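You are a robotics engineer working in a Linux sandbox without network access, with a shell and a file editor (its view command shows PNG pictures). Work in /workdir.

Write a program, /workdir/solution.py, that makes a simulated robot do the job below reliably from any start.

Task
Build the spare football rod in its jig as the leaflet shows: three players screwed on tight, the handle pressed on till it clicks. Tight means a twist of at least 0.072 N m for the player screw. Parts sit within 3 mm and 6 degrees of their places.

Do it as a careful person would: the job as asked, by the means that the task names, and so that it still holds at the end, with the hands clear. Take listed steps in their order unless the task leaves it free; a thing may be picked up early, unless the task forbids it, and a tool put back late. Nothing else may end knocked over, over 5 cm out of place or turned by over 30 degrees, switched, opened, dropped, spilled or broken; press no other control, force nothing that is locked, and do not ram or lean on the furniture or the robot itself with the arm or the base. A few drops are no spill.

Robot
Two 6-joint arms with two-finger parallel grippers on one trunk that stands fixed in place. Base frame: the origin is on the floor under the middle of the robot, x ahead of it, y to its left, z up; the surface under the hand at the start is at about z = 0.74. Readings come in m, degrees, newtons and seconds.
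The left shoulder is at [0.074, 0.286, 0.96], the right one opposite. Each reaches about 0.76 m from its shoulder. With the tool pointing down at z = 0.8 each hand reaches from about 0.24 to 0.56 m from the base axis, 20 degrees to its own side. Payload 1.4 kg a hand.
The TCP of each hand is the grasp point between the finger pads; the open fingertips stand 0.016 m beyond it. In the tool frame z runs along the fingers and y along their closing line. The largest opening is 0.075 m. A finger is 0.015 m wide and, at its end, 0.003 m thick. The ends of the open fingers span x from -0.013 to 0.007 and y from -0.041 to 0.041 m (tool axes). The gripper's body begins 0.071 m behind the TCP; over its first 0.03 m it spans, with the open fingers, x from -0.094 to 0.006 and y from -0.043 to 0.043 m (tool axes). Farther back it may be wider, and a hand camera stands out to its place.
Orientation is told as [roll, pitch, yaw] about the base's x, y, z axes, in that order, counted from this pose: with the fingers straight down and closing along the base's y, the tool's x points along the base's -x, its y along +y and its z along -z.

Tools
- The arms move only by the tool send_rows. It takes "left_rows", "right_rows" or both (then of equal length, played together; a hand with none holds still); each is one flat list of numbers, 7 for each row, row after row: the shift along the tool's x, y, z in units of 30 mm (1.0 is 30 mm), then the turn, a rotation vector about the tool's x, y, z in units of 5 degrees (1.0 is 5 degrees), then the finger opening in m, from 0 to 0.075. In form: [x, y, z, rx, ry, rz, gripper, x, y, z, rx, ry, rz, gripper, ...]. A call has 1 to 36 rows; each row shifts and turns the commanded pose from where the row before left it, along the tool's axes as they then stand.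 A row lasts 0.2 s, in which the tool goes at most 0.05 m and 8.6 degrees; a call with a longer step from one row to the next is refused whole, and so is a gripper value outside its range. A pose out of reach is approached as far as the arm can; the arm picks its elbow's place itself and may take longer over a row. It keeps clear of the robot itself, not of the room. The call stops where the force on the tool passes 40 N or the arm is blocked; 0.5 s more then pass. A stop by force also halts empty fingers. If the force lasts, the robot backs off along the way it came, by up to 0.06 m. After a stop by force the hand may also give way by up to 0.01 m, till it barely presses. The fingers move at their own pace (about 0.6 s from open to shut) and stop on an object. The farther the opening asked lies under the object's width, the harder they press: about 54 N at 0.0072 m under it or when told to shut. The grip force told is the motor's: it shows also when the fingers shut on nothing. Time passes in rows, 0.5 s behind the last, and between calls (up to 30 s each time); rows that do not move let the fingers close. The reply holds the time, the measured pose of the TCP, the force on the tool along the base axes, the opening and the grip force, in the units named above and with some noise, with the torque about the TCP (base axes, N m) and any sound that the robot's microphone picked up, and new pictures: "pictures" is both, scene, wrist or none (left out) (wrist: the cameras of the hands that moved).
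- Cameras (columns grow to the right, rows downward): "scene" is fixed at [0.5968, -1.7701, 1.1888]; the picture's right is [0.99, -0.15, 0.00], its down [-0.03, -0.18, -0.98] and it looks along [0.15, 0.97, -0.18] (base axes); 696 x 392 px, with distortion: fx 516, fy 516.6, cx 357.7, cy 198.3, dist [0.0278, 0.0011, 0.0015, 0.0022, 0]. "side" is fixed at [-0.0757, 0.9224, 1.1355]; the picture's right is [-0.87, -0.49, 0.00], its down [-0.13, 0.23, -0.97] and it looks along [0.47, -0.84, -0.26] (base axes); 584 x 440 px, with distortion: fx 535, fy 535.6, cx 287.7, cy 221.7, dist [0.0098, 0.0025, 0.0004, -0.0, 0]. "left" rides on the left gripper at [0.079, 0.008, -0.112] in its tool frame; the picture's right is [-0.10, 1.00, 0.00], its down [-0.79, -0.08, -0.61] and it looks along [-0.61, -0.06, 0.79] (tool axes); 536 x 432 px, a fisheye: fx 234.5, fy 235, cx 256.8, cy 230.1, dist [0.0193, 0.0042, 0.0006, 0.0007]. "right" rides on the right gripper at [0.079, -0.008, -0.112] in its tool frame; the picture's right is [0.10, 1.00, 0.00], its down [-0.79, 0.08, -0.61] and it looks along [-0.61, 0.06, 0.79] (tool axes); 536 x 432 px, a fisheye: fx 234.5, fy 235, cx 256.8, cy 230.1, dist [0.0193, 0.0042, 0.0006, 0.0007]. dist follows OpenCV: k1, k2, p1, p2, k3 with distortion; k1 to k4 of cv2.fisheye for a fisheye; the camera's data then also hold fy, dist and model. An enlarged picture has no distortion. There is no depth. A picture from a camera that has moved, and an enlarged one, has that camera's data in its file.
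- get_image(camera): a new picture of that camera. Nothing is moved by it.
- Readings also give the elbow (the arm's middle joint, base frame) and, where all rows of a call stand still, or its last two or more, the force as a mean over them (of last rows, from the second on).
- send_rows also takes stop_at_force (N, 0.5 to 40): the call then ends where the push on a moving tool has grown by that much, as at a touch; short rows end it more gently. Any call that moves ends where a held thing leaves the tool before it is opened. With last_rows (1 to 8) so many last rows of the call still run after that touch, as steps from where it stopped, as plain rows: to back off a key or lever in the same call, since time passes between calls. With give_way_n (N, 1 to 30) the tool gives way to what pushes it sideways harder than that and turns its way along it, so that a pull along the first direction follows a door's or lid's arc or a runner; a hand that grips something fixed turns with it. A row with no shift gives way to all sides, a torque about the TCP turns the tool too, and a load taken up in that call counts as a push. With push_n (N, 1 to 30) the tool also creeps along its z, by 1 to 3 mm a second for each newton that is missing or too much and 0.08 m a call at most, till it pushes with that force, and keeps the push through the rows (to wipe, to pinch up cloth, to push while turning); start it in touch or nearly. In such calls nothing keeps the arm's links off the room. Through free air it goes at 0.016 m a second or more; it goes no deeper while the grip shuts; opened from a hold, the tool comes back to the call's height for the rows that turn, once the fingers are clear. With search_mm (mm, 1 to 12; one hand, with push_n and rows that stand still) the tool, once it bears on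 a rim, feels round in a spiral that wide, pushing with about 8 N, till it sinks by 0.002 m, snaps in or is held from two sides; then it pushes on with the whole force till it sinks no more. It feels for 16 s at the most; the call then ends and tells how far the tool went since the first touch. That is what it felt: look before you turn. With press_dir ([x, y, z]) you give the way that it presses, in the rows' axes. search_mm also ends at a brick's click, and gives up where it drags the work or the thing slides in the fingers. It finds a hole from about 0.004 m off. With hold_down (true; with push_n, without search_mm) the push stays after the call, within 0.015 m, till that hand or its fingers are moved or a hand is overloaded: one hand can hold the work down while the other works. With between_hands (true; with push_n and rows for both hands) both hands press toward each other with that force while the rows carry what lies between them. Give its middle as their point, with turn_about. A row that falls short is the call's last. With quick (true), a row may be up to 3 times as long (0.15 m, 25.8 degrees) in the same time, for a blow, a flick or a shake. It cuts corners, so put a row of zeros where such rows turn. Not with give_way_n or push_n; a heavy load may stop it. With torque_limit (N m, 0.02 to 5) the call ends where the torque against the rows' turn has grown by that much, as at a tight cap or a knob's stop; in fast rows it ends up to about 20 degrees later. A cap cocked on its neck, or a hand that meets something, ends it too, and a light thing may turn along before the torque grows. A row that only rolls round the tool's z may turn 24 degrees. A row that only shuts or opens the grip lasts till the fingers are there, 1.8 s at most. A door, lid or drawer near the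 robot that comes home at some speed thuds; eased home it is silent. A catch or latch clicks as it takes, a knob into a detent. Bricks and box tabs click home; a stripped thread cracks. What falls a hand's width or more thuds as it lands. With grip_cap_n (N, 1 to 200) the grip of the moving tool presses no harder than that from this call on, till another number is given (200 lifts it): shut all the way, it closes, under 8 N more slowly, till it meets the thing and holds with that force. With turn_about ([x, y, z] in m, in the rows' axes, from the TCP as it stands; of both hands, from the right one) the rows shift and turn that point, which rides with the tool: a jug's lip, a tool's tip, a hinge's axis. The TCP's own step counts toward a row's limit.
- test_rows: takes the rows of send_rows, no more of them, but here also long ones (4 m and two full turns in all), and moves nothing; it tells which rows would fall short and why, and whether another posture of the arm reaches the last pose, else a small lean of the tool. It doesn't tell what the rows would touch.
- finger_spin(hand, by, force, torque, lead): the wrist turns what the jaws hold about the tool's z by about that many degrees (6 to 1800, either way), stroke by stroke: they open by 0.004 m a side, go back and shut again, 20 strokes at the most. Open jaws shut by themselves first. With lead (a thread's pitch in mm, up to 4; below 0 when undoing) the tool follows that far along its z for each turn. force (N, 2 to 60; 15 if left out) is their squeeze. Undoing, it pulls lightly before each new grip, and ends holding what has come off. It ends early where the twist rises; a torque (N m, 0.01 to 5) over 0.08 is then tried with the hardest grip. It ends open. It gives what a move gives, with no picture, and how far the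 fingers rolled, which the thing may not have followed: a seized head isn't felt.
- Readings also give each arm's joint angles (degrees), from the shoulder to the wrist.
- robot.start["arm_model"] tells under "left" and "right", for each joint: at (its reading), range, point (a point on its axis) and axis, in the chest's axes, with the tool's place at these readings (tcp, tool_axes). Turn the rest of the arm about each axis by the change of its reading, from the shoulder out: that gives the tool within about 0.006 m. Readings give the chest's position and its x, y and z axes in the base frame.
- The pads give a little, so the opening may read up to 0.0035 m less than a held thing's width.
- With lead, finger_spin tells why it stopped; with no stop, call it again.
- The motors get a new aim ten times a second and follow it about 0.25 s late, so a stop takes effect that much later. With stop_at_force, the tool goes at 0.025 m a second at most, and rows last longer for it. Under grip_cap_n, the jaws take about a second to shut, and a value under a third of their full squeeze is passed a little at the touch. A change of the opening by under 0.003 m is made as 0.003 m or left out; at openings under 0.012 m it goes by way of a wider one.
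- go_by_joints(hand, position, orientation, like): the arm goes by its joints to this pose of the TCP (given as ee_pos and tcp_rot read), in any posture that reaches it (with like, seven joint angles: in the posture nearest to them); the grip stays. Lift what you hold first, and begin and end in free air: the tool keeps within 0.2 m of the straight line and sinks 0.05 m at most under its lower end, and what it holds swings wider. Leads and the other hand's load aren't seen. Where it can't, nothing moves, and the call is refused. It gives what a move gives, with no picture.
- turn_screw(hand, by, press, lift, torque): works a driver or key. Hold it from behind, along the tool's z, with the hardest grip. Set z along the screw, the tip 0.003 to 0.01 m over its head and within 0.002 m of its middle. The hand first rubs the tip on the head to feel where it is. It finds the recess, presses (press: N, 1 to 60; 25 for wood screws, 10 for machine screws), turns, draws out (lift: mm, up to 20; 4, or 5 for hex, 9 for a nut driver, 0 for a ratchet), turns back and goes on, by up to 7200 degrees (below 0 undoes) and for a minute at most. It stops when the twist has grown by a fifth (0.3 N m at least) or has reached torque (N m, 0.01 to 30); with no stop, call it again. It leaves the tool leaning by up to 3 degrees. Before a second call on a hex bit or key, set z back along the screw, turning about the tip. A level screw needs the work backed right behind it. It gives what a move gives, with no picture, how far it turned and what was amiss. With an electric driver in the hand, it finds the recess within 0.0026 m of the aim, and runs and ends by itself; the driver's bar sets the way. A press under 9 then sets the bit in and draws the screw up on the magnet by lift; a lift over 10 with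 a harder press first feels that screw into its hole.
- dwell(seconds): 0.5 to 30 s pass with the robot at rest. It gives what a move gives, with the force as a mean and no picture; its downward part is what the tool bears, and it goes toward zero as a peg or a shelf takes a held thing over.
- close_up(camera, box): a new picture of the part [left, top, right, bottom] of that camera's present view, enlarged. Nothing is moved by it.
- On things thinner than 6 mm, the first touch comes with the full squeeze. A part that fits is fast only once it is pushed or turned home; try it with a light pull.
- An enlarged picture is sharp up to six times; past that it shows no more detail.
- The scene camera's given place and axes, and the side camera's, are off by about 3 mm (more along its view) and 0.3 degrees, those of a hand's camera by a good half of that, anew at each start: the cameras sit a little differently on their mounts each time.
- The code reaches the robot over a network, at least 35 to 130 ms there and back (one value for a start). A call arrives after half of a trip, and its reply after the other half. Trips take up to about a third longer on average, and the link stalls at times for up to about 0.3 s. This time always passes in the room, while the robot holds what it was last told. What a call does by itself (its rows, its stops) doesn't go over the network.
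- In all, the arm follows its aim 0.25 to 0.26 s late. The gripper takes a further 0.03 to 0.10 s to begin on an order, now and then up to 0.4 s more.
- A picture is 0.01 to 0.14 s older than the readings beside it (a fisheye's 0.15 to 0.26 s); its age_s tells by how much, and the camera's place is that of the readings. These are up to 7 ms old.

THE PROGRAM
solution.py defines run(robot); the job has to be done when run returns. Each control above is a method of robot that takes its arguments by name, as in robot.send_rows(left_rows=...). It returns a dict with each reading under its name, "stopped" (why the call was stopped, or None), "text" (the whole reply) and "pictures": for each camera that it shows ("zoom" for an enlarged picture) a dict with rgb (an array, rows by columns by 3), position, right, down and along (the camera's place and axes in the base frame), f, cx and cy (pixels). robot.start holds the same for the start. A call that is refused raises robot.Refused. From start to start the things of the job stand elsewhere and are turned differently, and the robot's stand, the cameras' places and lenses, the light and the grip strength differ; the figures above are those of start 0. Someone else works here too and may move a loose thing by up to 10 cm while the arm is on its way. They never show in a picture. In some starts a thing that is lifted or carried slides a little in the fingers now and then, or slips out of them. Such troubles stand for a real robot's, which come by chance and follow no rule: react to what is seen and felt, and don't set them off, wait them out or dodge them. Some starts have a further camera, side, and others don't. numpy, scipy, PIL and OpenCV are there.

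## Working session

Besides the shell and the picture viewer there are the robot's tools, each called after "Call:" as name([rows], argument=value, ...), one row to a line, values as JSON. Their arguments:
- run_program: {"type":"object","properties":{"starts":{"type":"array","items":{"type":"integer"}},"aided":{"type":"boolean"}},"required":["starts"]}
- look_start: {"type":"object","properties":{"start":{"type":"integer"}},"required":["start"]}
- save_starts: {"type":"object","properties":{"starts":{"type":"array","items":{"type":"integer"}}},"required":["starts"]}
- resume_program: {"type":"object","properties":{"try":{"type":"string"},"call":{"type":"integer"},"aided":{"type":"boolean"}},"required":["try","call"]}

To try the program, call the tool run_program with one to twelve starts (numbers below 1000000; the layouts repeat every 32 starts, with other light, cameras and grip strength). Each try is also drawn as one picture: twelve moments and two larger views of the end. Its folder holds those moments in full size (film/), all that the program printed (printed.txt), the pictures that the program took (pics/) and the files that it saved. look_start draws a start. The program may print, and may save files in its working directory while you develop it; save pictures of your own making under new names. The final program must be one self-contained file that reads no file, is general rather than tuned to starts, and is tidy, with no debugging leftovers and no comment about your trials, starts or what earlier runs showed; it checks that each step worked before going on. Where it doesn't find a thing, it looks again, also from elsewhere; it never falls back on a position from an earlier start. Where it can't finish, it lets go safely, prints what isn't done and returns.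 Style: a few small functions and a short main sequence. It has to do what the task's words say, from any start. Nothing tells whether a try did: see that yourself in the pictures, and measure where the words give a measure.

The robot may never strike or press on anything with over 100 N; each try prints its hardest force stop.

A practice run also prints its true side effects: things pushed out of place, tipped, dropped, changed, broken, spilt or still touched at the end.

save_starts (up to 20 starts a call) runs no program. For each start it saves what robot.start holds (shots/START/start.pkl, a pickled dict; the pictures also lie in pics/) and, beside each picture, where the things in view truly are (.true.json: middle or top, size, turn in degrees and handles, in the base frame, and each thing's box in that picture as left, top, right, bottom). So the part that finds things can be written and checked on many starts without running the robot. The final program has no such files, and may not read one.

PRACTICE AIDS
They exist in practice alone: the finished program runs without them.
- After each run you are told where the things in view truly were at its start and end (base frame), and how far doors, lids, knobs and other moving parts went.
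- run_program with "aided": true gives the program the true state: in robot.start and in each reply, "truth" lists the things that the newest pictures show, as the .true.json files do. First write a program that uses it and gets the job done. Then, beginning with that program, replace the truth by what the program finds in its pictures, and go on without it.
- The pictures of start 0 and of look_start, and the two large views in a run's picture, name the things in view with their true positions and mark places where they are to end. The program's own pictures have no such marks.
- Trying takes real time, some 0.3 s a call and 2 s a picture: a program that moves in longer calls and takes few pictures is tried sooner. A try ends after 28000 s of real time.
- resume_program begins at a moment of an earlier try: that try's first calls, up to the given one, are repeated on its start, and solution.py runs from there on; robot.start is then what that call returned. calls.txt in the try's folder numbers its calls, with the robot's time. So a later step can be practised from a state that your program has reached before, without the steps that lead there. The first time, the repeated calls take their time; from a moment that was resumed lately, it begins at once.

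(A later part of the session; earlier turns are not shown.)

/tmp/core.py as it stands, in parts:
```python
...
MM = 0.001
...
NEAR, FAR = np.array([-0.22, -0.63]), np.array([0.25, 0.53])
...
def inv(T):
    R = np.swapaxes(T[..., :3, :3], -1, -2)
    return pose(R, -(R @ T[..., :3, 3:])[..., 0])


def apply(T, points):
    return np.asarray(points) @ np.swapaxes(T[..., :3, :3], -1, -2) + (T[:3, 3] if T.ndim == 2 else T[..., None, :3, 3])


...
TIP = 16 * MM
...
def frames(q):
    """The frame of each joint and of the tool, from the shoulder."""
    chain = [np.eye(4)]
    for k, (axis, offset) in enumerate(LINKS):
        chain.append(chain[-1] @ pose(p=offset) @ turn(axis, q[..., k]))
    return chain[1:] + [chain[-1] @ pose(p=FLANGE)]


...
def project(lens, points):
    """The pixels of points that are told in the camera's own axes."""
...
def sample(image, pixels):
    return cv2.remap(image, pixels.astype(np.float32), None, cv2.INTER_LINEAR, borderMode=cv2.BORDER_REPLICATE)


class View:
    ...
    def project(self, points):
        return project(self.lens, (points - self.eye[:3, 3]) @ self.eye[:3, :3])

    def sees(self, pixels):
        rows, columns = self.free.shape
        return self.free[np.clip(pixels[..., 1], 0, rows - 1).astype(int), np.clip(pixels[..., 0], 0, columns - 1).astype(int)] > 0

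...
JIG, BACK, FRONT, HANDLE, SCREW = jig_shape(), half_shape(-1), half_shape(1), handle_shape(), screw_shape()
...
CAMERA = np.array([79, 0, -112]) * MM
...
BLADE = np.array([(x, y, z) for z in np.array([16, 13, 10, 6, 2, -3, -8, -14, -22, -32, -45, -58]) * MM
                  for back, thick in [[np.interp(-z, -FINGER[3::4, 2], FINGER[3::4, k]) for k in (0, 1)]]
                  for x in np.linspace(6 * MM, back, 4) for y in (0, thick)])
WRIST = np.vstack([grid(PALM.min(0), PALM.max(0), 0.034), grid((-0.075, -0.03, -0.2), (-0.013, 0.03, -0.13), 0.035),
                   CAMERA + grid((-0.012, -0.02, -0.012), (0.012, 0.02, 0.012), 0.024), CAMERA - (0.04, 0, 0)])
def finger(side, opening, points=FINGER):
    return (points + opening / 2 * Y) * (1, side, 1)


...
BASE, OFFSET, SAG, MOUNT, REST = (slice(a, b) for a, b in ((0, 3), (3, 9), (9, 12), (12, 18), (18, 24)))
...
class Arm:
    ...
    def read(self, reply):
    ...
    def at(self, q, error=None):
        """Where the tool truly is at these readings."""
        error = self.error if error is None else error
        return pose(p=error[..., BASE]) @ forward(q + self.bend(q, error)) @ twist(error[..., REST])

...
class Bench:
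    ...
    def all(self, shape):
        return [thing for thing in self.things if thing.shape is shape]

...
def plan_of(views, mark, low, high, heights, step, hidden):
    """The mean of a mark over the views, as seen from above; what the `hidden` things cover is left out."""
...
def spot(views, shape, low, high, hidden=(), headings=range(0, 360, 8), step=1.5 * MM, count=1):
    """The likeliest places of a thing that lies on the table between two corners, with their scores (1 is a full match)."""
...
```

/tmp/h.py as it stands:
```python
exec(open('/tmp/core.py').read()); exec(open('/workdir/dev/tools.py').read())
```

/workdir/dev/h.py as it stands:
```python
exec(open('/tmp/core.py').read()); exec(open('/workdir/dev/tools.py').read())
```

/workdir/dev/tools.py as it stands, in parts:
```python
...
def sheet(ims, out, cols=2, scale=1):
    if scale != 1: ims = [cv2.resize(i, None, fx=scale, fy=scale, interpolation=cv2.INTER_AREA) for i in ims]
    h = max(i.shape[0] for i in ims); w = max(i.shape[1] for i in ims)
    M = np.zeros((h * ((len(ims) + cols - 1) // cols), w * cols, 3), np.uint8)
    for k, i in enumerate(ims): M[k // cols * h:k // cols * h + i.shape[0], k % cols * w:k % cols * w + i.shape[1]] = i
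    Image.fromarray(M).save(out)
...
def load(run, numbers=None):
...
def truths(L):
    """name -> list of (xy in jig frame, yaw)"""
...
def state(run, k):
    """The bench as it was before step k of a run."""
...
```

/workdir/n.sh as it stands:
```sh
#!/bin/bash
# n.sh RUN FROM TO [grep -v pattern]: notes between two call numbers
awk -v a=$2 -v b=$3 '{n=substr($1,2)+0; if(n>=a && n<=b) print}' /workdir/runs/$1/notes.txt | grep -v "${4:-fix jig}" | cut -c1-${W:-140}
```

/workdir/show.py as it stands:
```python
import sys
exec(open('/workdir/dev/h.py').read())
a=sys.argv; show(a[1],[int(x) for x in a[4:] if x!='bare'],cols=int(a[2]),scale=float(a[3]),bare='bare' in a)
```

```bash
cd /workdir && W=170 ./n.sh 032_start0 384 592
```

```text
[384] v90 refine front 0.92 (0.3 -189.8 0.1 | 0.1 -0.1 -0.3) moved [ 0.3  0.2  0.1  0.1 -0.1 -0.3]
[384] END [ 0.3  0.2  0.1  0.1 -0.1 -0.3] astray 0.6
[384] STEP 9 the middle front half clock 517.4 591.1
[387] v91 refine front 0.90 (137.0 -297.7 -45.9 | 0.1 0.6 92.0) moved [ 0.9 -2.9 -1.9  0.   0.6  4. ]
[387] PLAN 14.1 right front (137.0 -297.7 -45.9 | 0.1 0.6 92.0) grip (-2.5 6.8 28.0 | 0.0 -25.0 -90.0) 0.055 to (-140.0 10.0 -44.0 | 0.0 0.0 60.0) False
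[391] v92 refine front 0.94 (136.2 -298.6 -44.0 | -0.1 0.4 92.5) moved [-1.   0.8  1.9 -0.2 -0.2  0.5]
[395] v93 refine front 0.91 (135.6 -297.5 -44.9 | -0.0 0.2 92.3) moved [ 1.2  0.5 -1.   0.1 -0.2 -0.2]
[402] grip off [-0.7 -0.6 -0.8 -0.   0.1  0.3] q [ 5. 63. 58. 32. -2.  0.]
[403] width 0.0377
[415] v94 refine front 0.85 (-143.7 4.9 -45.3 | -0.1 1.3 60.1) moved [-6.3  0.7 -1.3 -0.1  1.3  0.1]
[415] PLAN 0.5 left front (-143.7 4.9 -45.3 | -0.1 1.3 60.1) grip (-19.8 0.0 21.8 | 0.0 -10.0 0.0) 0.046 to (0.0 0.0 0.0 | 0.0 0.0 0.0) True
[421] v95 refine front 0.87 (-143.1 4.6 -42.4 | 0.2 -0.1 59.7) moved [-0.  -0.7  2.9  0.3 -1.4 -0.4]
[423] v96 refine front 0.81 (-143.1 5.0 -42.5 | 0.4 -0.2 60.0) moved [ 0.3  0.2 -0.   0.2 -0.1  0.3]
[426] grip off [ 1.   0.5  0.5  0.  -0.   0.4] q [ -42.   42.   99.   43.    9. -102.]
[427] width 0.0291
[432] v97 refine front 0.86 (-1.6 0.3 29.2 | 0.8 1.1 0.5) moved [-0.4  0.1  0.8  0.5  0.9  0.4]
[434] v98 refine front 0.84 (-0.4 1.4 11.8 | 0.5 0.1 0.4) moved [-0.4  0.1 -0.1 -0.   0.3  0.1]
[434] seen 0 [ 0.1  1.7 11.6  0.5  0.1  0.5] astray 9.2
[436] v99 refine front 0.89 (-1.2 2.5 4.6 | 0.4 1.0 0.6) moved [-1.1  0.3  0.8  0.6  0.8  0.3]
[436] seen 1 [-1.1  2.7  4.9  0.4  0.9  0.5] astray 4.3
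[439] v100 refine front 0.75 (-2.7 -0.9 2.7 | 0.3 0.4 -0.1) moved [-1.1  0.2  0.8  0.1  0.3  0.1]
[439] seen 2 [-2.9 -1.3  2.9  0.3  0.4 -0.2] astray 2.2
[442] v101 refine front 0.82 (-0.4 -1.4 1.5 | 0.3 -0.5 -0.8) moved [ 1.9 -0.4 -1.5 -0.5 -0.4 -0.4]
[442] seen 3 [-0.9 -2.   1.4  0.4 -0.5 -0.9] astray 2.4
[445] v102 refine front 0.83 (3.3 -1.2 7.0 | -0.3 -0.8 -0.5) moved [ 0.1 -0.  -0.3 -0.1 -0.1 -0.1]
[445] seen 4 [ 4.2 -0.3  7.3 -0.4 -0.8 -0.3] astray 8.4
[448] v103 refine front 0.78 (1.1 -0.4 4.8 | -0.7 0.1 -0.1) moved [-0.2 -0.4  0.3 -0.2  0.2 -0.1]
[448] seen 5 [ 1.2 -0.2  4.7 -0.8  0.  -0. ] astray 4.5
[451] v104 refine front 0.73 (-2.0 -0.1 2.2 | 0.6 0.6 0.0) moved [-1.5  0.5  1.1  0.3  1.1  0.3]
[451] seen 6 [-2.6 -0.9  1.8  0.5  0.6  0.1] astray 2.0
[454] v105 refine front 0.73 (-2.0 0.1 1.9 | 0.9 0.6 0.3) moved [-0.4  0.1  0.1  0.3  0.8  0.1]
[454] seen 7 [-2.8 -0.6  1.9  1.   0.7  0.1] astray 2.0
[457] v106 refine front 0.90 (-0.7 -0.7 0.8 | 0.1 1.2 -0.1) moved [ 0.9 -0.1 -1.   0.1  0.9 -0.1]
[457] seen 8 [-0.1  0.3  0.9  0.2  1.1 -0.3] astray 1.3
[461] v107 refine front 0.83 (0.4 0.2 0.7 | 0.5 0.4 -0.6) moved [ 0.4  0.2  0.7  0.5  0.4 -0.6]
[461] END [ 0.4  0.2  0.7  0.5  0.4 -0.6] astray 1.3
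[461] STEP 10 setting the left screw clock 690.0 638.6
[466] v108 near screw 0.83 (-161.1 -332.6 -39.2 | -0.0 4.3 76.0) moved [-1.1  0.2 -0.1  0.   0.   0. ]
[466] PLAN 0.0 right screw (-161.1 -332.6 -39.2 | -0.0 4.3 76.0) grip (-1.7 0.0 11.7 | 0.0 39.3 180.0) 0.021 to (0.0 190.0 45.0 | 135.0 90.0 0.0) True
[470] v109 near screw 0.91 (-160.6 -332.6 -39.2 | -0.0 4.3 76.0) moved [ 0.1 -0.5  0.   0.   0.   0. ]
[472] v110 near screw 0.90 (-159.1 -333.3 -39.2 | 0.0 4.4 80.0) moved [-0.3 -1.7 -0.  -0.3  0.   4. ]
[477] grip off [ 1.2  0.4 -1.7  0.4  1.  -0.1] q [-26.  39. 130.  22.  33.  67.]
[478] width 0.0077
[485] v111 refine screw 0.57 (0.6 189.7 69.3 | 92.1 84.7 -43.0) moved [-4.3 -0.   0.1  0.  -0.5  5.7]
[485] v111 refine front 0.67 (0.6 189.2 0.5 | -0.2 0.1 0.1) moved [ 0.6 -0.8  0.5 -0.2  0.1  0.1]
[485] tip [ 1.7 -2.9 20.2] hold (-9.4 0.0 7.0 | -175.2 -39.6 -7.4)
[486] peck 0 [ 0.6 -0.7  4.3 -0.1 -0.  -0. ] miss [ 0.4 -0.4  0.8]
[487] v112 refine screw 0.63 (1.0 188.6 53.5 | 80.2 89.5 -54.8) moved [-3.8 -0.2  0.2 -0.  -0.   0.5]
[487] v112 refine front 0.63 (0.7 189.5 0.1 | -0.1 -0.0 -0.1) moved [ 0.7 -0.5  0.1 -0.1 -0.  -0.1]
[487] tip [ 0.8 -1.   8.1] hold (-12.2 0.6 4.4 | -174.9 -39.5 -8.0)
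[488] peck 1 [-0.6  0.5 -1.8  0.4  0.1  0.1] miss [ 0.1 -0.2  2.2]
[489] v113 refine screw 0.56 (-0.0 189.9 41.0 | -128.4 89.6 96.8) moved [ 2.3 -0.1 -0.  -0.   0.1  0. ]
[489] v113 refine front 0.51 (0.6 189.7 0.0 | -0.1 0.0 0.1) moved [ 0.6 -0.3  0.  -0.1  0.   0.1]
[489] tip [-0.2  0.2 -4.4] hold (-10.4 0.5 5.9 | -174.8 -39.6 -8.0)
[491] peck 2 [ 0.3  0.8 -1.9  0.4  0.3  0.2] miss [0.2 0.1 2.7]
[492] v114 refine screw 0.45 (0.8 190.6 43.1 | 97.2 88.5 -37.7) moved [ 0.  -0.4 -0.   0.   0.1  2. ]
[492] v114 refine screw 0.57 (1.7 191.7 39.1 | 153.8 86.3 19.1) moved [ 4.1 -0.5 -1.4 -0.1  3.2  2.1]
[492] v114 refine front 0.54 (0.8 189.5 0.5 | 0.1 -0.0 0.0) moved [ 0.8 -0.5  0.5  0.1 -0.   0. ]
[492] tip [ 2.5  2.7 -7. ] hold (-8.2 0.6 9.6 | -172.8 -42.6 -11.3)
[494] peck 3 [  0.5   0.5 -10.8  -0.    0.1  -0.1] miss [0.3 0.1 0.5]
[495] deep [  1.9   3.6 -15.7   0.8  -0.4   0.1]
[499] v115 refine front 0.65 (0.7 187.0 0.1 | -0.0 0.2 -1.4) moved [ 0.7 -3.   0.1 -0.   0.2 -1.4]
[499] v115 refine screw 0.29 (0.8 186.9 20.6 | -166.5 89.8 -167.9) moved [ 2.4 -3.1  0.8  1.4  0.2 -0. ]
[499] v115 refine screw 0.30 (0.8 187.0 26.7 | 126.4 89.8 125.0) moved [-3.7 -3.   0.8  1.4  0.1  0.2]
[499] v115 refine screw 0.27 (0.8 187.0 33.1 | 172.6 89.9 171.3) moved [-10.1  -3.    0.8   1.4   0.1   0. ]
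[499] v115 refine screw 0.00 (0.8 187.0 18.1 | -174.6 89.8 -176.0) moved [ 4.9 -3.   0.8  1.4  0.2 -0. ]
[499] TROUBLE setting the left screw no screw stands in the hole
[503] v116 near screw 0.87 (-137.8 -269.1 -39.2 | 0.0 4.3 156.0) moved [ 0.  -1.   0.  -0.3  0.   4. ]
[503] PLAN 10.9 right screw (-137.8 -269.1 -39.2 | 0.0 4.3 156.0) grip (1.1 0.0 11.3 | 0.0 4.4 180.0) 0.025 to (-122.5 -247.0 -39.2 | 0.0 4.3 -60.0) False
[507] v117 near screw 0.89 (-135.8 -271.0 -39.2 | 0.0 4.4 152.0) moved [-2.6  0.9 -0.2  0.3  0.  -4. ]
[509] v118 near screw 0.89 (-136.3 -270.5 -39.2 | 0.0 4.4 152.0) moved [ 0.7 -0.2  0.1  0.   0.   0. ]
[510] grip off [ 0.8 -0.4 -1.4 -0.5  0.4  0.1] q [  9.  32. 119.  27.  -1.  35.]
[511] width 0.0077
[523] v119 near screw 0.87 (-128.9 -252.6 -39.2 | 0.0 4.4 -56.0) moved [ 1.6 -8.3  0.1 -0.3  0.   4. ]
[523] PLAN 0.0 right screw (-128.9 -252.6 -39.2 | 0.0 4.4 -56.0) grip (-1.7 0.0 11.7 | 0.0 39.3 180.0) 0.021 to (0.0 190.0 45.0 | 135.0 90.0 0.0) True
[527] v120 near screw 0.89 (-127.9 -253.6 -39.2 | 0.0 4.4 -56.0) moved [1.4 0.3 0.1 0.  0.  0. ]
[530] v121 near screw 0.95 (-127.4 -252.6 -39.2 | 0.0 4.4 -56.0) moved [-0.5  1.  -0.   0.   0.   0. ]
[533] grip off [ 2.6  0.4 -2.5 -0.3  1.4  0.1] q [ 42.  40. 125.  19. -37. -82.]
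[534] width 0.0077
[539] v122 refine screw 0.66 (-0.2 189.9 57.4 | -103.0 85.6 121.9) moved [ 1.  -0.5 -0.4 -0.   1.6 -4.4]
[539] v122 refine front 0.68 (0.6 186.6 0.3 | -0.2 0.4 -1.4) moved [ 0.6 -3.4  0.3 -0.2  0.4 -1.4]
[539] tip [-3.   4.9 10.8] hold (-6.3 0.5 10.3 | 176.1 -42.2 5.9)
[540] peck 0 [-0.3  2.   1.5  0.4  0.1 -0.3] miss [-0.2  1.2 -0.9]
[541] v123 refine screw 0.77 (0.8 188.0 46.3 | -66.9 88.5 157.8) moved [ 0.7  0.5  0.3 -0.  -0.8 -1. ]
[541] v123 refine front 0.60 (0.8 186.6 0.4 | -0.1 0.2 -1.4) moved [ 0.8 -3.4  0.4 -0.1  0.2 -1.4]
[541] tip [-1.3  1.6 -0.2] hold (-5.6 0.1 10.5 | 175.2 -41.3 7.2)
[542] peck 1 [ -0.9  -0.2 -11.    0.6   0.6   0. ] miss [-0.5  1.1 -2.5]
[543] deep [ -0.5  -0.2 -18.3   0.7   0.4  -0. ]
[547] v124 refine front 0.73 (0.7 190.5 0.4 | -0.4 -0.0 0.5) moved [ 0.7  0.5  0.4 -0.4 -0.   0.5]
[547] v124 refine screw 0.89 (0.9 190.4 22.2 | -82.0 89.5 -81.5) moved [ 0.8  0.4  0.9 -0.5 -0.1 -0.5]
[547] END gap 0.0037353388424860943
[547] STEP 11 setting the right screw clock 698.3 823.3
[550] v125 near screw 0.84 (-191.6 -266.4 -39.2 | 0.0 4.3 -164.0) moved [-1.1 -0.2 -0.1  0.   0.   0. ]
[550] PLAN 8.3 right screw (-191.6 -266.4 -39.2 | 0.0 4.3 -164.0) grip (14.6 0.0 12.3 | -4.3 0.0 90.0) 0.047 to (-147.5 -247.0 -39.2 | 0.0 4.3 -60.0) False
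[554] v126 near screw 0.94 (-189.3 -268.4 -39.2 | 0.0 4.3 -168.0) moved [-1.6  2.6 -0.1  0.3  0.  -4. ]
[556] v127 near screw 0.90 (-189.3 -269.4 -39.2 | 0.0 4.3 -168.0) moved [0.2 1.  0.  0.  0.  0. ]
[557] grip off [-0.4 -0.6 -3.1  0.3  0.3  0.3] q [  7.  18. 144.  17.  -1.  83.]
[558] width 0.03
[570] v128 near screw 0.89 (-155.4 -250.1 -39.2 | 0.0 4.4 -56.0) moved [-1.3 -8.4 -0.1 -0.3  0.   4. ]
[570] PLAN 0.0 right screw (-155.4 -250.1 -39.2 | 0.0 4.4 -56.0) grip (-1.7 0.0 11.7 | 0.0 39.3 180.0) 0.021 to (0.0 -190.0 45.0 | -120.0 90.0 0.0) True
[574] v129 near screw 0.92 (-153.9 -249.6 -39.2 | 0.0 4.4 -56.0) moved [0.4 1.5 0.  0.  0.  0. ]
[577] v130 near screw 0.94 (-154.4 -248.6 -39.2 | 0.0 4.4 -56.0) moved [-1.1  0.1 -0.1  0.   0.   0. ]
[583] grip off [ 2.7 -0.  -2.6 -0.9  1.3  0. ] q [ 47.  39. 128.  21. -37. -76.]
[584] width 0.0077
[589] v131 refine screw 0.78 (-0.5 -190.7 56.5 | -105.3 83.4 14.5) moved [ 2.2 -0.4 -0.6  0.   1.7 -6.3]
[589] v131 refine front 0.40 (1.4 -189.7 -0.9 | 0.5 -0.1 -0.4) moved [ 1.4  0.3 -0.9  0.5 -0.1 -0.4]
[589] tip [ 1.3  1.  11.7] hold (-5.6 0.4 11.2 | 174.4 -42.1 8.5)
[590] peck 0 [-1.2  0.5  3.2  0.5  0.  -0.1] miss [-0.7  0.3  0.1]
[591] v132 refine screw 0.94 (-0.1 -190.1 47.1 | -160.7 89.5 -40.8) moved [ 0.1  0.4 -0.3  0.   0.8  0.1]
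[591] v132 refine front 0.38 (1.0 -189.4 -0.5 | 0.4 -0.2 -0.3) moved [ 1.   0.6 -0.5  0.4 -0.2 -0.3]
[591] TROUBLE setting the right screw the player is not in its nest
```

```bash
cd /workdir && python3 show.py 032_start0 3 0.8 111 112 113 114 115 131
```

```text
(no output)
```

View /tmp/a.png

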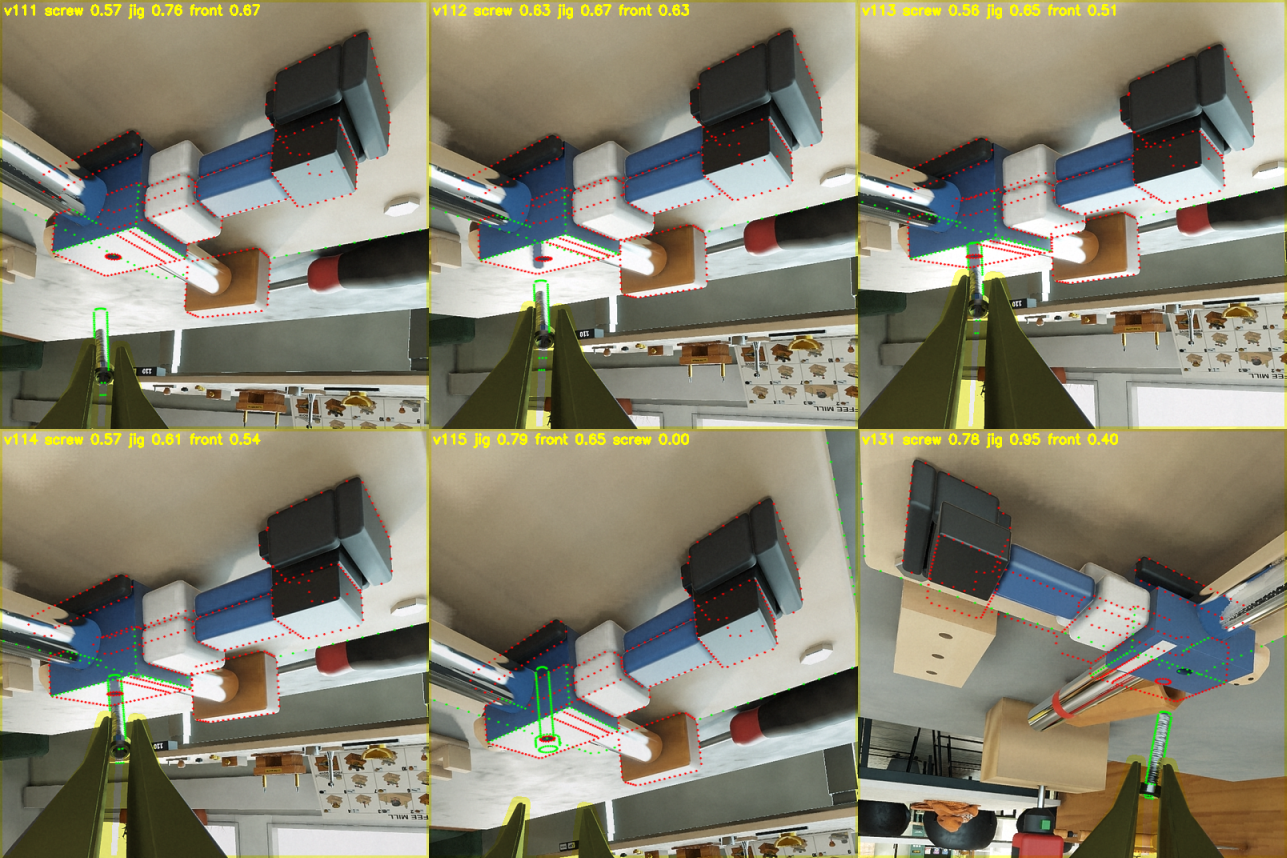

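```bash
cd /workdir && cat >> dev/tools.py <<'EOF'
def timeline(run, names=None, tol=0.0015):
    """Prints when the truth of a thing changes (jig frame, mm)."""
    L = pickle.load(open(f'/workdir/runs/{run}/log.pkl', 'rb')); seen = []; o = None
    for r in L:
        for t in r.get('truth') or []:
            if t['name'] == 'screw block' and o is None: o = np.array(t['centre'][:2]) + (.06, .33)
    for k, r in enumerate(L):
        for t in r.get('truth') or []:
            if 'centre' not in t or (names and not any(n in t['name'] for n in names)): continue
            c = np.r_[np.array(t['centre'][:2]) - o, t['centre'][2] - 0.784]
            if not any(n == t['name'] and np.abs(c - p).max() < tol for n, p in seen):
                seen.append((t['name'], c)); print('v%d [%d]' % (k, r['n']), t['name'], (c * 1000).round(0), t.get('yaw'), {a: b for a, b in t.items() if a not in ('name', 'centre', 'yaw', 'size', 'box', 'top', 'boxes')} or '')
EOF
python3 -c "
exec(open('/workdir/dev/h.py').read())
timeline('032_start0',['front'])
L=pickle.load(open('/workdir/runs/032_start0/log.pkl','rb')); print(L[131]['truth'][:2])
"; cat runs/032_start0/printed.txt | tail -30 | cut -c1-400
```

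```text
v0 [1] player front half [-135. -130.  -37.] -23.0 {'tilt': 0, 'foot_top_z': [0.74, 0.754]}
v0 [1] player front half [ 136. -318.  -37.] 2.0 {'tilt': 0, 'foot_top_z': [0.74, 0.754]}
v0 [1] player front half [-122. -483.  -37.] 83.0 {'tilt': 0, 'foot_top_z': [0.74, 0.754]}
v71 [298] player front half [-150.  -65.  -37.] -150.0 {'tilt': 0, 'foot_top_z': [0.74, 0.754]}
v74 [315] player front half [-22. 192.  36.] -90.0 {'tilt': 1, 'foot_top_z': [0.812, 0.828]}
v75 [317] player front half [-22. 192.  22.] -91.0 {'tilt': 0, 'foot_top_z': [0.799, 0.813]}
v76 [319] player front half [-20. 190.   7.] -90.0 {'tilt': 1, 'foot_top_z': [0.784, 0.798]}
v81 [352] player front half [-132. -451.  -37.] 150.0 {'tilt': 0, 'foot_top_z': [0.74, 0.754]}
v84 [367] player front half [ -21. -189.   35.] -90.0 {'tilt': 1, 'foot_top_z': [0.812, 0.826]}
v85 [369] player front half [ -21. -191.   18.] -91.0 {'tilt': 0, 'foot_top_z': [0.795, 0.809]}
v86 [371] player front half [ -18. -188.   11.] -90.0 {'tilt': 0, 'foot_top_z': [0.788, 0.802]}
v87 [374] player front half [ -22. -189.   11.] -90.0 {'tilt': 0, 'foot_top_z': [0.788, 0.802]}
v89 [380] player front half [ -20. -190.    8.] -91.0 {'tilt': 1, 'foot_top_z': [0.784, 0.8]}
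v94 [415] player front half [-153.  -12.  -37.] -30.0 {'tilt': 0, 'foot_top_z': [0.74, 0.754]}
v97 [432] player front half [-22.   1.  36.] -90.0 {'tilt': 1, 'foot_top_z': [0.812, 0.828]}
v98 [434] player front half [-20.   1.  18.] -90.0 {'tilt': 0, 'foot_top_z': [0.794, 0.809]}
v99 [436] player front half [-20.   2.  11.] -90.0 {'tilt': 1, 'foot_top_z': [0.788, 0.802]}
v100 [439] player front half [-21.  -2.   8.] -91.0 {'tilt': 1, 'foot_top_z': [0.784, 0.8]}
v102 [445] player front half [-16.  -0.  14.] -90.0 {'tilt': 2, 'foot_top_z': [0.789, 0.806]}
v103 [448] player front half [-19.  -0.  11.] -90.0 {'tilt': 1, 'foot_top_z': [0.788, 0.803]}
v106 [457] player front half [-19.  -0.   7.] -91.0 {'tilt': 1, 'foot_top_z': [0.784, 0.799]}
v111 [485] player front half [ -20. -176.    7.] -91.0 {'tilt': 0, 'foot_top_z': [0.784, 0.798]}
v115 [499] player front half [-19. 188.   7.] -92.0 {'tilt': 0, 'foot_top_z': [0.784, 0.798]}
v146 [656] player front half [ -19. -178.    9.] -91.0 {'tilt': 8, 'foot_top_z': [0.784, 0.802]}
v172 [763] player front half [ -19. -178.    7.] -91.0 {'tilt': 1, 'foot_top_z': [0.784, 0.798]}
[{'name': 'drilled steel rod', 'centre': [0.495, 0.01, 0.784], 'size': [0.016, 0.016, 0.6], 'yaw': 3.0, 'tilt': 90, 'foot_top_z': [0.776, 0.792]}, {'name': 'player back half', 'centre': [0.475, 0.23, 0.779], 'size': [0.03, 0.112, 0.018], 'yaw': -90.0, 'tilt': 0, 'foot_top_z': [0.77, 0.788]}]
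setting the left screw: no screw stands in the hole
setting the right screw: the player is not in its nest
setting the right screw: the player is not in its nest
setting the right screw: the player is not in its nest
setting the right screw: the player is not in its nest
setting the right screw: the player is not in its nest
setting the right screw: the player is not in its nest
Not done: setting the right screw, setting the middle screw, tightening the left screw, tightening the right screw, tightening the middle screw, the handle.
```

```bash
cd /workdir && python3 -c "
exec(open('/workdir/dev/h.py').read())
L=pickle.load(open('/workdir/runs/032_start0/log.pkl','rb'))
for k in range(88,113):
    print(k,L[k]['n'],L[k]['hand'],[t['centre'] for t in L[k]['truth'] if 'front' in t['name'] and abs(t['centre'][1]+0.15)<0.04 and abs(t['centre'][0]-0.475)<.02])
"; sed -n 478,486p runs/032_start0/calls.txt | cut -c1-200
```

```text
88 377 right [[0.477, -0.149, 0.796]]
89 380 right [[0.475, -0.15, 0.792]]
90 384 right [[0.475, -0.15, 0.791]]
91 387 right [[0.475, -0.15, 0.791]]
92 391 right [[0.475, -0.15, 0.791]]
93 395 right [[0.475, -0.15, 0.791]]
94 415 right [[0.475, -0.15, 0.791]]
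95 421 left [[0.475, -0.15, 0.791]]
96 423 left [[0.475, -0.15, 0.791]]
97 432 left [[0.475, -0.15, 0.791]]
98 434 left [[0.475, -0.15, 0.791]]
99 436 left [[0.475, -0.15, 0.791]]
100 439 left [[0.475, -0.15, 0.791]]
101 442 left [[0.475, -0.15, 0.791]]
102 445 left [[0.475, -0.15, 0.791]]
103 448 left [[0.475, -0.15, 0.791]]
104 451 left [[0.475, -0.15, 0.791]]
105 454 left [[0.475, -0.15, 0.791]]
106 457 left [[0.475, -0.15, 0.791]]
107 461 left [[0.475, -0.15, 0.791]]
108 466 right [[0.475, -0.15, 0.791]]
109 470 right [[0.475, -0.15, 0.791]]
110 472 right [[0.475, -0.15, 0.791]]
111 485 right [[0.475, -0.136, 0.791]]
112 487 right [[0.475, -0.136, 0.791]]
478 721.0 s send_rows
479 721.1 s test_rows
480 722.3 s send_rows
481 722.6 s test_rows
482 730.4 s send_rows
483 730.5 s test_rows
484 731.6 s send_rows
485 732.0 s close_up
486 734.4 s send_rows
```

```bash
cd /workdir && cat > /tmp/t1.py <<'EOF'
exec(open('/workdir/dev/h.py').read())
b=state('032_start0',10); arm=b.arms[1]
M=pickle.load(open('/workdir/runs/032_start0/moves.pkl','rb'))
front=[t for t in b.all(FRONT) if abs(t.T[1,3]+.19)<.01][0]
skin=apply(front.T,front.skin())
for m in M:
    if 466<=m['n']<=485 and m['hand']=='right':
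        print('--',m['n'],len(m['aims']),m['force'])
        for q in m['aims'][::max(1,len(m['aims'])//12)]:
            T=arm.at(q); ch=frames(q+arm.error[OFFSET])
            loc=apply(inv(T),skin)
            def d(P): 
                D=np.linalg.norm(P[:,None]-loc[None],axis=-1); i=np.unravel_index(D.argmin(),D.shape); return '%.0f %s'%(D.min()*1000,(loc[i[1]]*1000).round())
            print('  tip',(apply(T,TIP*Z)*1000).round(),'cam',(apply(T,CAMERA)*1000).round(),'wrist',d(WRIST),'fing',d(np.vstack([finger(s,.02,BLADE) for s in (1,-1)])))
EOF
python3 /tmp/t1.py
```

```text
-- 468 17 [1.2, -0.5, -1.5]
  tip [-119. -317.   34.] cam [-163. -319.  178.] wrist 95 [-114.  110.    9.] fing 104 [-100.  110.   12.]
  tip [-123. -317.   27.] cam [-168. -316.  170.] wrist 100 [-108.  124.    6.] fing 110 [-89. 122.  10.]
  tip [-127. -317.   21.] cam [-172. -313.  164.] wrist 107 [-95. 138.   5.] fing 113 [-27. 125.  28.]
  tip [-131. -318.   15.] cam [-175. -311.  158.] wrist 114 [-63. 143.   9.] fing 116 [-14. 128.  27.]
  tip [-134. -318.   10.] cam [-176. -308.  154.] wrist 120 [ -1. 130.  28.] fing 118 [ -1. 130.  28.]
  tip [-137. -318.    5.] cam [-177. -306.  150.] wrist 121 [ 12. 131.  29.] fing 119 [ 12. 131.  29.]
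  tip [-140. -318.    1.] cam [-177. -304.  146.] wrist 124 [ 26. 130.  31.] fing 120 [ 26. 130.  31.]
  tip [-142. -318.   -2.] cam [-176. -303.  144.] wrist 128 [ 40. 128.  33.] fing 121 [ 37. 127.  41.]
  tip [-144. -318.   -5.] cam [-175. -303.  142.] wrist 133 [ 53. 124.  37.] fing 122 [ 51. 123.  44.]
  tip [-146. -318.   -7.] cam [-173. -304.  140.] wrist 139 [ 66. 118.  41.] fing 123 [ 63. 117.  49.]
  tip [-148. -319.   -9.] cam [-171. -306.  139.] wrist 147 [ 79. 111.  46.] fing 125 [ 76. 110.  53.]
  tip [-150. -320.  -10.] cam [-168. -309.  139.] wrist 155 [ 90. 102.  52.] fing 127 [ 87. 101.  59.]
  tip [-152. -321.  -10.] cam [-166. -313.  139.] wrist 163 [101.  92.  59.] fing 130 [97. 91. 65.]
  tip [-153. -322.  -10.] cam [-164. -318.  140.] wrist 173 [110.  80.  66.] fing 133 [106.  80.  72.]
  tip [-155. -323.   -9.] cam [-162. -324.  141.] wrist 181 [117.  67.  73.] fing 136 [113.  67.  80.]
  tip [-157. -325.   -8.] cam [-161. -331.  142.] wrist 187 [123.  54.  81.] fing 139 [118.  54.  88.]
  tip [-158. -326.   -8.] cam [-161. -335.  142.] wrist 190 [125.  47.  85.] fing 141 [120.  47.  92.]
-- 469 3 [1.7, -1.0, -1.2]
  tip [-158. -326.   -8.] cam [-161. -335.  142.] wrist 190 [125.  47.  85.] fing 141 [120.  47.  92.]
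  tip [-158. -326.   -8.] cam [-161. -335.  142.] wrist 190 [125.  47.  85.] fing 141 [120.  47.  92.]
  tip [-158. -326.   -8.] cam [-161. -335.  142.] wrist 190 [125.  47.  85.] fing 141 [120.  47.  92.]
-- 471 8 [-0.7, 0.2, 2.6]
  tip [-154. -323.    2.] cam [-157. -337.  152.] wrist 198 [115.  41.  96.] fing 137 [115.  41.  96.]
  tip [-154. -323.    2.] cam [-157. -337.  152.] wrist 198 [115.  41.  96.] fing 137 [115.  41.  96.]
  tip [-157. -326.   -1.] cam [-160. -336.  149.] wrist 195 [120.  47.  91.] fing 141 [115.  47.  98.]
  tip [-157. -326.   -1.] cam [-160. -336.  149.] wrist 195 [120.  47.  91.] fing 141 [115.  47.  98.]
  tip [-160. -326.  -13.] cam [-162. -335.  137.] wrist 187 [127.  51.  81.] fing 142 [123.  51.  87.]
  tip [-160. -326.  -18.] cam [-162. -335.  132.] wrist 184 [130.  51.  77.] fing 142 [126.  51.  83.]
  tip [-160. -325.  -23.] cam [-162. -335.  127.] wrist 180 [133.  51.  72.] fing 143 [129.  51.  79.]
  tip [-160. -325.  -28.] cam [-162. -335.  122.] wrist 177 [136.  52.  68.] fing 144 [131.  52.  75.]
-- 473 8 [-3.7, -2.4, 8.5]
  tip [-153. -321.  -19.] cam [-155. -333.  131.] wrist 179 [123.  52.  74.] fing 135 [118.  52.  80.]
  tip [-153. -321.  -19.] cam [-155. -333.  131.] wrist 179 [123.  52.  74.] fing 135 [118.  52.  80.]
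  tip [-156. -323.  -22.] cam [-158. -332.  128.] wrist 177 [127.  58.  69.] fing 138 [123.  58.  75.]
  tip [-156. -323.  -22.] cam [-158. -332.  128.] wrist 177 [127.  58.  69.] fing 138 [123.  58.  75.]
  tip [-160. -323.  -34.] cam [-160. -331.  116.] wrist 169 [134.  62.  58.] fing 142 [130.  63.  64.]
  tip [-160. -323.  -39.] cam [-160. -331.  111.] wrist 166 [137.  62.  54.] fing 143 [132.  62.  60.]
  tip [-160. -323.  -44.] cam [-160. -331.  106.] wrist 163 [140.  63.  50.] fing 144 [135.  63.  56.]
  tip [-160. -323.  -49.] cam [-160. -331.  101.] wrist 160 [143.  63.  46.] fing 146 [138.  63.  52.]
-- 475 8 [-4.3, -1.8, 7.8]
  tip [-152. -321.  -19.] cam [-154. -334.  131.] wrist 180 [122.  52.  74.] fing 134 [117.  52.  80.]
  tip [-152. -321.  -19.] cam [-154. -334.  131.] wrist 180 [122.  52.  74.] fing 134 [117.  52.  80.]
  tip [-155. -324.  -22.] cam [-158. -333.  128.] wrist 177 [126.  59.  69.] fing 138 [122.  59.  76.]
  tip [-155. -324.  -22.] cam [-158. -333.  128.] wrist 177 [126.  59.  69.] fing 138 [122.  59.  76.]
  tip [-159. -323.  -34.] cam [-159. -332.  116.] wrist 170 [133.  63.  58.] fing 141 [129.  63.  65.]
  tip [-159. -323.  -39.] cam [-159. -332.  111.] wrist 167 [136.  63.  54.] fing 143 [132.  63.  61.]
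  tip [-159. -323.  -44.] cam [-160. -332.  106.] wrist 164 [139.  63.  50.] fing 144 [135.  63.  57.]
  tip [-159. -323.  -49.] cam [-160. -332.  101.] wrist 161 [142.  64.  46.] fing 145 [137.  64.  53.]
-- 477 8 [-3.0, -3.2, 7.0]
  tip [-152. -322.  -19.] cam [-154. -334.  131.] wrist 179 [123.  52.  74.] fing 135 [118.  52.  80.]
  tip [-152. -322.  -19.] cam [-154. -334.  131.] wrist 179 [123.  52.  74.] fing 135 [118.  52.  80.]
  tip [-155. -324.  -22.] cam [-157. -333.  128.] wrist 177 [127.  59.  69.] fing 139 [123.  59.  75.]
  tip [-155. -324.  -22.] cam [-157. -333.  128.] wrist 177 [127.  59.  69.] fing 139 [123.  59.  75.]
  tip [-159. -324.  -34.] cam [-159. -332.  116.] wrist 169 [134.  63.  58.] fing 142 [130.  63.  64.]
  tip [-159. -324.  -39.] cam [-159. -332.  111.] wrist 166 [137.  63.  54.] fing 143 [133.  63.  60.]
  tip [-159. -324.  -44.] cam [-159. -332.  106.] wrist 163 [140.  63.  50.] fing 145 [136.  63.  56.]
  tip [-159. -324.  -49.] cam [-159. -332.  101.] wrist 161 [143.  63.  46.] fing 146 [138.  63.  52.]
-- 478 3 [-0.9, -0.3, 5.9]
  tip [-159. -324.  -49.] cam [-159. -332.  101.] wrist 161 [143.  63.  46.] fing 146 [138.  63.  52.]
  tip [-159. -324.  -49.] cam [-159. -332.  101.] wrist 161 [143.  63.  46.] fing 146 [138.  63.  52.]
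  tip [-159. -324.  -49.] cam [-159. -332.  101.] wrist 161 [143.  63.  46.] fing 146 [138.  63.  52.]
-- 480 3 [0.9, -0.2, -0.8]
  tip [-157. -324.  -26.] cam [-159. -335.  124.] wrist 176 [129.  60.  67.] fing 140 [124.  60.  73.]
  tip [-157. -324.  -16.] cam [-159. -335.  134.] wrist 182 [123.  60.  75.] fing 138 [119.  60.  81.]
  tip [-157. -324.   -6.] cam [-159. -334.  144.] wrist 189 [117.  60.  83.] fing 138 [113.  60.  89.]
-- 484 38 [-6.1, -6.5, 0.0]
  tip [-150. -324.    6.] cam [-153. -333.  156.] wrist 194 [110.  51.  92.] fing 135 [110.  51.  92.]
  tip [-144. -322.   41.] cam [-146. -328.  191.] wrist 208 [ 91.  40. 118.] fing 136 [ 91.  40. 118.]
  tip [-108. -307.   30.] cam [-132. -299.  178.] wrist 174 [71. 88. 88.] fing 105 [78. 35. 90.]
  tip [ -69. -283.   28.] cam [-117. -268.  170.] wrist 143 [43. 63. 67.] fing 77 [60. 27. 69.]
  tip [ -31. -248.   29.] cam [-104. -235.  160.] wrist 119 [24. 25. 47.] fing 37 [24. 25. 47.]
  tip [   3. -202.   34.] cam [ -92. -198.  151.] wrist 99 [ 18. -24.  27.] fing 15 [  7. -16.  31.]
  tip [  30. -146.   43.] cam [ -82. -157.  143.] wrist 82 [ 30. -78.   6.] fing 30 [  6. -40.  28.]
  tip [ 47. -82.  55.] cam [ -75. -112.  137.] wrist 90 [  36. -103.    4.] fing 90 [  27. -103.    8.]
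  tip [ 53. -11.  73.] cam [-74. -63. 135.] wrist 129 [  67. -162.  -17.] fing 147 [  67. -162.  -17.]
  tip [44. 64. 94.] cam [-79. -10. 137.] wrist 189 [ 196. -177.  -91.] fing 213 [ 122. -213.  -46.]
  tip [ 20. 139. 119.] cam [-95.  44. 143.] wrist 238 [ 247. -200. -131.] fing 286 [ 200. -241.  -92.]
  tip [-19. 210. 148.] cam [-120.   98.  154.] wrist 292 [ 302. -216. -174.] fing 358 [ 275. -253. -145.]
  tip [  2. 192.  61.] cam [-103.   87.   81.] wrist 252 [ 241. -209. -197.] fing 313 [ 206. -249. -166.]
```

```bash
cd /workdir && python3 -c "
exec(open('/workdir/dev/h.py').read())
timeline('032_start1',['back'],0.02)"; W=190 ./n.sh 032_start1 93 456 'fix jig\|refine\|seen\|grip off'
```

```text
v0 [1] player back half [-141.  233.  -35.] 157.0 {'tilt': 0, 'foot_top_z': [0.74, 0.758]}
v0 [1] player back half [-162.   86.  -35.] -153.0 {'tilt': 0, 'foot_top_z': [0.74, 0.758]}
v0 [1] player back half [-140.  -75.  -35.] -135.0 {'tilt': 0, 'foot_top_z': [0.74, 0.758]}
v48 [159] player back half [-19. 189.  25.] -90.0 {'tilt': 1, 'foot_top_z': [0.799, 0.819]}
v49 [161] player back half [-23. 193.   3.] -90.0 {'tilt': 1, 'foot_top_z': [0.778, 0.797]}
v78 [267] player back half [-155.  205.  -35.] -150.0 {'tilt': 0, 'foot_top_z': [0.74, 0.758]}
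v81 [284] player back half [ -22. -190.   25.] -90.0 {'tilt': 1, 'foot_top_z': [0.799, 0.819]}
v83 [288] player back half [ -18. -186.    0.] -90.0 {'tilt': 0, 'foot_top_z': [0.775, 0.794]}
[93] v30 near screw 0.61 (83.6 -226.8 -39.2 | -0.0 4.4 100.0) moved [ 0.8 -0.2  0.1  0.3  0.  -4. ]
[93] STEP 2 the left back half clock 147.2 164.5
[93]    jig (0.0 0.0 0.0 | 0.0 0.0 0.0)
[93]    front (-154.0 69.0 -44.0 | 0.0 0.0 -64.0)
[93]    back (-127.0 -90.0 -30.0 | 0.0 0.0 -48.0)
[93]    back (-148.0 214.5 -30.0 | 0.0 0.0 -112.0)
[93]    front (-113.5 -240.0 -44.0 | 0.0 0.0 -88.0)
[93]    front (-196.0 -231.0 -44.0 | 0.0 0.0 -104.0)
[93]    handle (33.5 -372.0 -28.5 | 0.0 0.0 108.0)
[93]    driver (-71.5 352.5 -29.0 | 0.0 0.0 0.0)
[93]    tblock (53.0 -486.0 26.0 | 0.0 0.0 3.0)
[93]    sblock (-44.5 -262.5 -24.0 | 0.0 0.0 90.0)
[93]    rrod (132.5 133.5 -22.0 | 0.0 0.0 95.0)
[93]    leaflet (213.5 16.5 -44.0 | 0.0 0.0 -1.0)
[93]    screw (107.1 -278.5 -39.2 | 0.0 4.3 -116.0)
[93]    screw (-183.6 -297.7 -39.2 | 0.0 4.3 -80.0)
[93]    screw (83.6 -226.8 -39.2 | -0.0 4.4 100.0)
[142] PLAN 0.0 left back (-126.9 -89.9 -28.1 | 0.0 -0.7 -45.3) grip (-18.4 0.0 7.5 | 0.0 -5.0 0.0) 0.046 to (0.0 190.0 0.0 | 0.0 0.0 0.0) True
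[154] width 0.0292
[194] END [-2.3 -0.1  0.1  0.4  3.  -0. ] astray 2.1
[194] STEP 3 the right back half clock 313.3 212.7
[245] PLAN 8.8 left back (-148.3 215.2 -29.4 | 0.0 -0.8 -113.2) grip (-15.6 -0.0 7.5 | 0.0 -5.0 180.0) 0.046 to (-140.0 190.0 -30.0 | 0.0 0.0 -60.0) False
[255] width 0.0292
[267] PLAN 0.5 left back (-144.9 187.9 -30.1 | 0.2 -0.4 -59.6) grip (-19.8 0.0 7.8 | 0.0 -10.0 0.0) 0.046 to (0.0 -190.0 0.0 | 0.0 0.0 0.0) True
[279] width 0.0288
[330] TROUBLE the right back half it did not go in
[388] PLAN 1.8 left back (-142.8 -107.0 -28.0 | -0.3 -1.8 -60.1) grip (-19.8 0.0 7.8 | 0.0 -10.0 0.0) 0.046 to (0.0 -190.0 0.0 | 0.0 0.0 0.0) True
[396] width 0.0292
[409] END [-0.5  0.3  0.3  0.2  0.4  0.1] astray 0.4
[409] STEP 4 the middle back half clock 640.1 556.8
[455] TROUBLE the middle back half the part was not found
```

```bash
cd /workdir && cat > dev/t_front.py <<'EOF'
exec(open('/workdir/dev/h.py').read())
ims=[]
for run in sys.argv[1:]:
    b=state(run,1); s2=pickle.loads(pickle.load(open(f'/workdir/runs/{run}/states.pkl','rb'))[2])
    L0=pickle.load(open(f'/workdir/runs/{run}/log.pkl','rb')); n1=pickle.loads(pickle.load(open(f'/workdir/runs/{run}/states.pkl','rb'))[1])['n']
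    ks=[k for k,r in enumerate(L0) if r['n']>n1][:14]; L=load(run,ks); views=[L[k]['view'] for k in ks]
    for k in ks:
        for tag,name,eye,T0,T,share in L[k]['items']:
            pass
    tr=truths(L0[:ks[-1]])
    for score,T in spot(views,BACK,NEAR,FAR,[b.jig],count=7):
        mid=apply(T,-20*MM*X)[:2]
        d,name=min((np.linalg.norm(p-mid),n) for n in ('player back half','player front half') for p,_ in tr[n])
        out=[]
        for mark,x,z,r in (('light',26,12,2),('light',-16,13,2),('blue',-16,13,2),('blue',-4,13,3),('wood',26,12,3),('orange',26,12,3),('light',-30,12,2)):
            m=apply(T,x*MM*X)[:2]; out.append(plan_of(views,mark,m-r*MM,m+(r+1)*MM,(z,),MM,()).mean())
        print(run,'%.2f'%score,name[7:11],'%.0f'%(d*1000),np.round(out,2))
        if score>.45:
            v=min((v for v in views if v.sees(v.project(apply(T,[(.03,0,0),(-.07,0,0)]))).all()),key=lambda v:np.linalg.norm(v.eye[:2,3]-mid),default=None)
            if v is not None:
                x,y=np.meshgrid(np.arange(-85,45,.6)*MM,np.arange(-25,25,.6)*MM); P=apply(T,np.stack([x,y,0*x-2*MM],-1)); ims.append(sample(v.rgb,v.project(P)).astype(np.uint8))
sheet(ims,'/tmp/a.png',6)
EOF
python3 dev/t_front.py 032_start{0,1,2,3,4,10}
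```

```text
032_start0 0.88 back 1 [0.   0.4  1.   0.71 1.   0.03 1.  ]
032_start0 0.86 back 1 [0.   0.34 1.   0.39 1.   0.19 1.  ]
032_start0 0.82 back 3 [0.   0.43 1.   0.3  1.   0.06 1.  ]
032_start0 0.80 fron 1 [0.71 0.88 0.14 0.88 1.   0.03 1.  ]
032_start0 0.74 fron 4 [0.79 0.93 0.06 0.99 0.88 0.   1.  ]
032_start0 0.73 fron 1 [0.93 0.95 0.04 0.86 1.   0.   1.  ]
032_start0 0.17 back 15 [0.78 0.5  0.18 0.09 0.   0.   1.  ]
032_start1 0.88 back 1 [0.31 0.98 1.   0.52 1.   0.55 1.  ]
032_start1 0.86 back 2 [0.   0.34 1.   0.44 1.   0.03 1.  ]
032_start1 0.81 back 2 [0.13 0.38 1.   0.61 1.   0.69 1.  ]
032_start1 0.76 fron 2 [0.68 0.83 0.27 0.98 0.97 0.   1.  ]
032_start1 0.75 fron 3 [0.6  0.93 0.06 0.99 1.   0.01 1.  ]
032_start1 0.70 fron 4 [0.92 0.99 0.   0.99 1.   0.   1.  ]
032_start1 0.19 back 13 [0.47 0.32 0.41 0.02 0.78 0.   1.  ]
032_start2 0.92 back 1 [0.08 0.61 1.   0.58 1.   0.18 1.  ]
032_start2 0.85 back 2 [0.08 0.49 1.   0.49 1.   0.28 1.  ]
032_start2 0.84 back 1 [0.14 0.67 1.   0.7  1.   0.3  1.  ]
032_start2 0.78 fron 1 [0.92 0.97 0.04 0.94 0.97 0.05 1.  ]
032_start2 0.77 fron 2 [0.89 0.97 0.05 0.96 1.   0.03 1.  ]
032_start2 0.77 fron 4 [0.94 0.89 0.12 0.96 1.   0.   1.  ]
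032_start2 0.18 back 14 [0.85 0.44 0.23 0.   0.   0.   0.99]
032_start3 0.88 back 1 [0.07 0.41 1.   0.49 1.   0.   1.  ]
032_start3 0.88 back 1 [0.13 0.59 1.   0.4  1.   0.02 1.  ]
032_start3 0.86 back 1 [0.   0.27 1.   0.19 1.   0.16 1.  ]
032_start3 0.76 fron 1 [0.98 0.99 0.01 0.94 0.93 0.   1.  ]
032_start3 0.75 fron 2 [0.97 0.92 0.09 0.91 1.   0.   1.  ]
032_start3 0.75 fron 0 [0.97 0.95 0.05 0.96 0.99 0.   1.  ]
032_start3 0.18 fron 59 [0. 1. 0. 0. 0. 0. 0.]
032_start4 0.89 back 1 [0.   0.39 1.   0.59 1.   0.27 1.  ]
032_start4 0.86 back 2 [0.   0.42 1.   0.39 1.   0.29 1.  ]
032_start4 0.84 back 2 [0.02 0.33 1.   0.56 1.   0.44 1.  ]
032_start4 0.76 fron 2 [0.7  0.87 0.2  0.98 0.97 0.   1.  ]
032_start4 0.76 fron 1 [0.42 0.95 0.06 0.96 1.   0.02 1.  ]
032_start4 0.56 fron 5 [0.9  0.84 0.24 0.98 0.98 0.02 1.  ]
032_start4 0.20 back 13 [0.2  0.45 0.31 0.   0.   0.   1.  ]
032_start10 0.88 back 3 [0.   0.25 1.   0.47 1.   0.74 1.  ]
032_start10 0.87 back 1 [0.   0.32 1.   0.75 1.   0.63 1.  ]
032_start10 0.85 back 2 [0.01 0.16 1.   0.37 1.   0.25 1.  ]
032_start10 0.78 fron 1 [0.95 0.95 0.08 0.9  1.   0.01 1.  ]
032_start10 0.74 fron 3 [0.94 0.94 0.09 0.97 0.97 0.   0.99]
032_start10 0.69 fron 8 [0.93 0.73 0.4  0.96 1.   0.01 0.89]
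032_start10 0.19 back 13 [0.28 0.06 0.34 0.   0.54 0.   1.  ]
```

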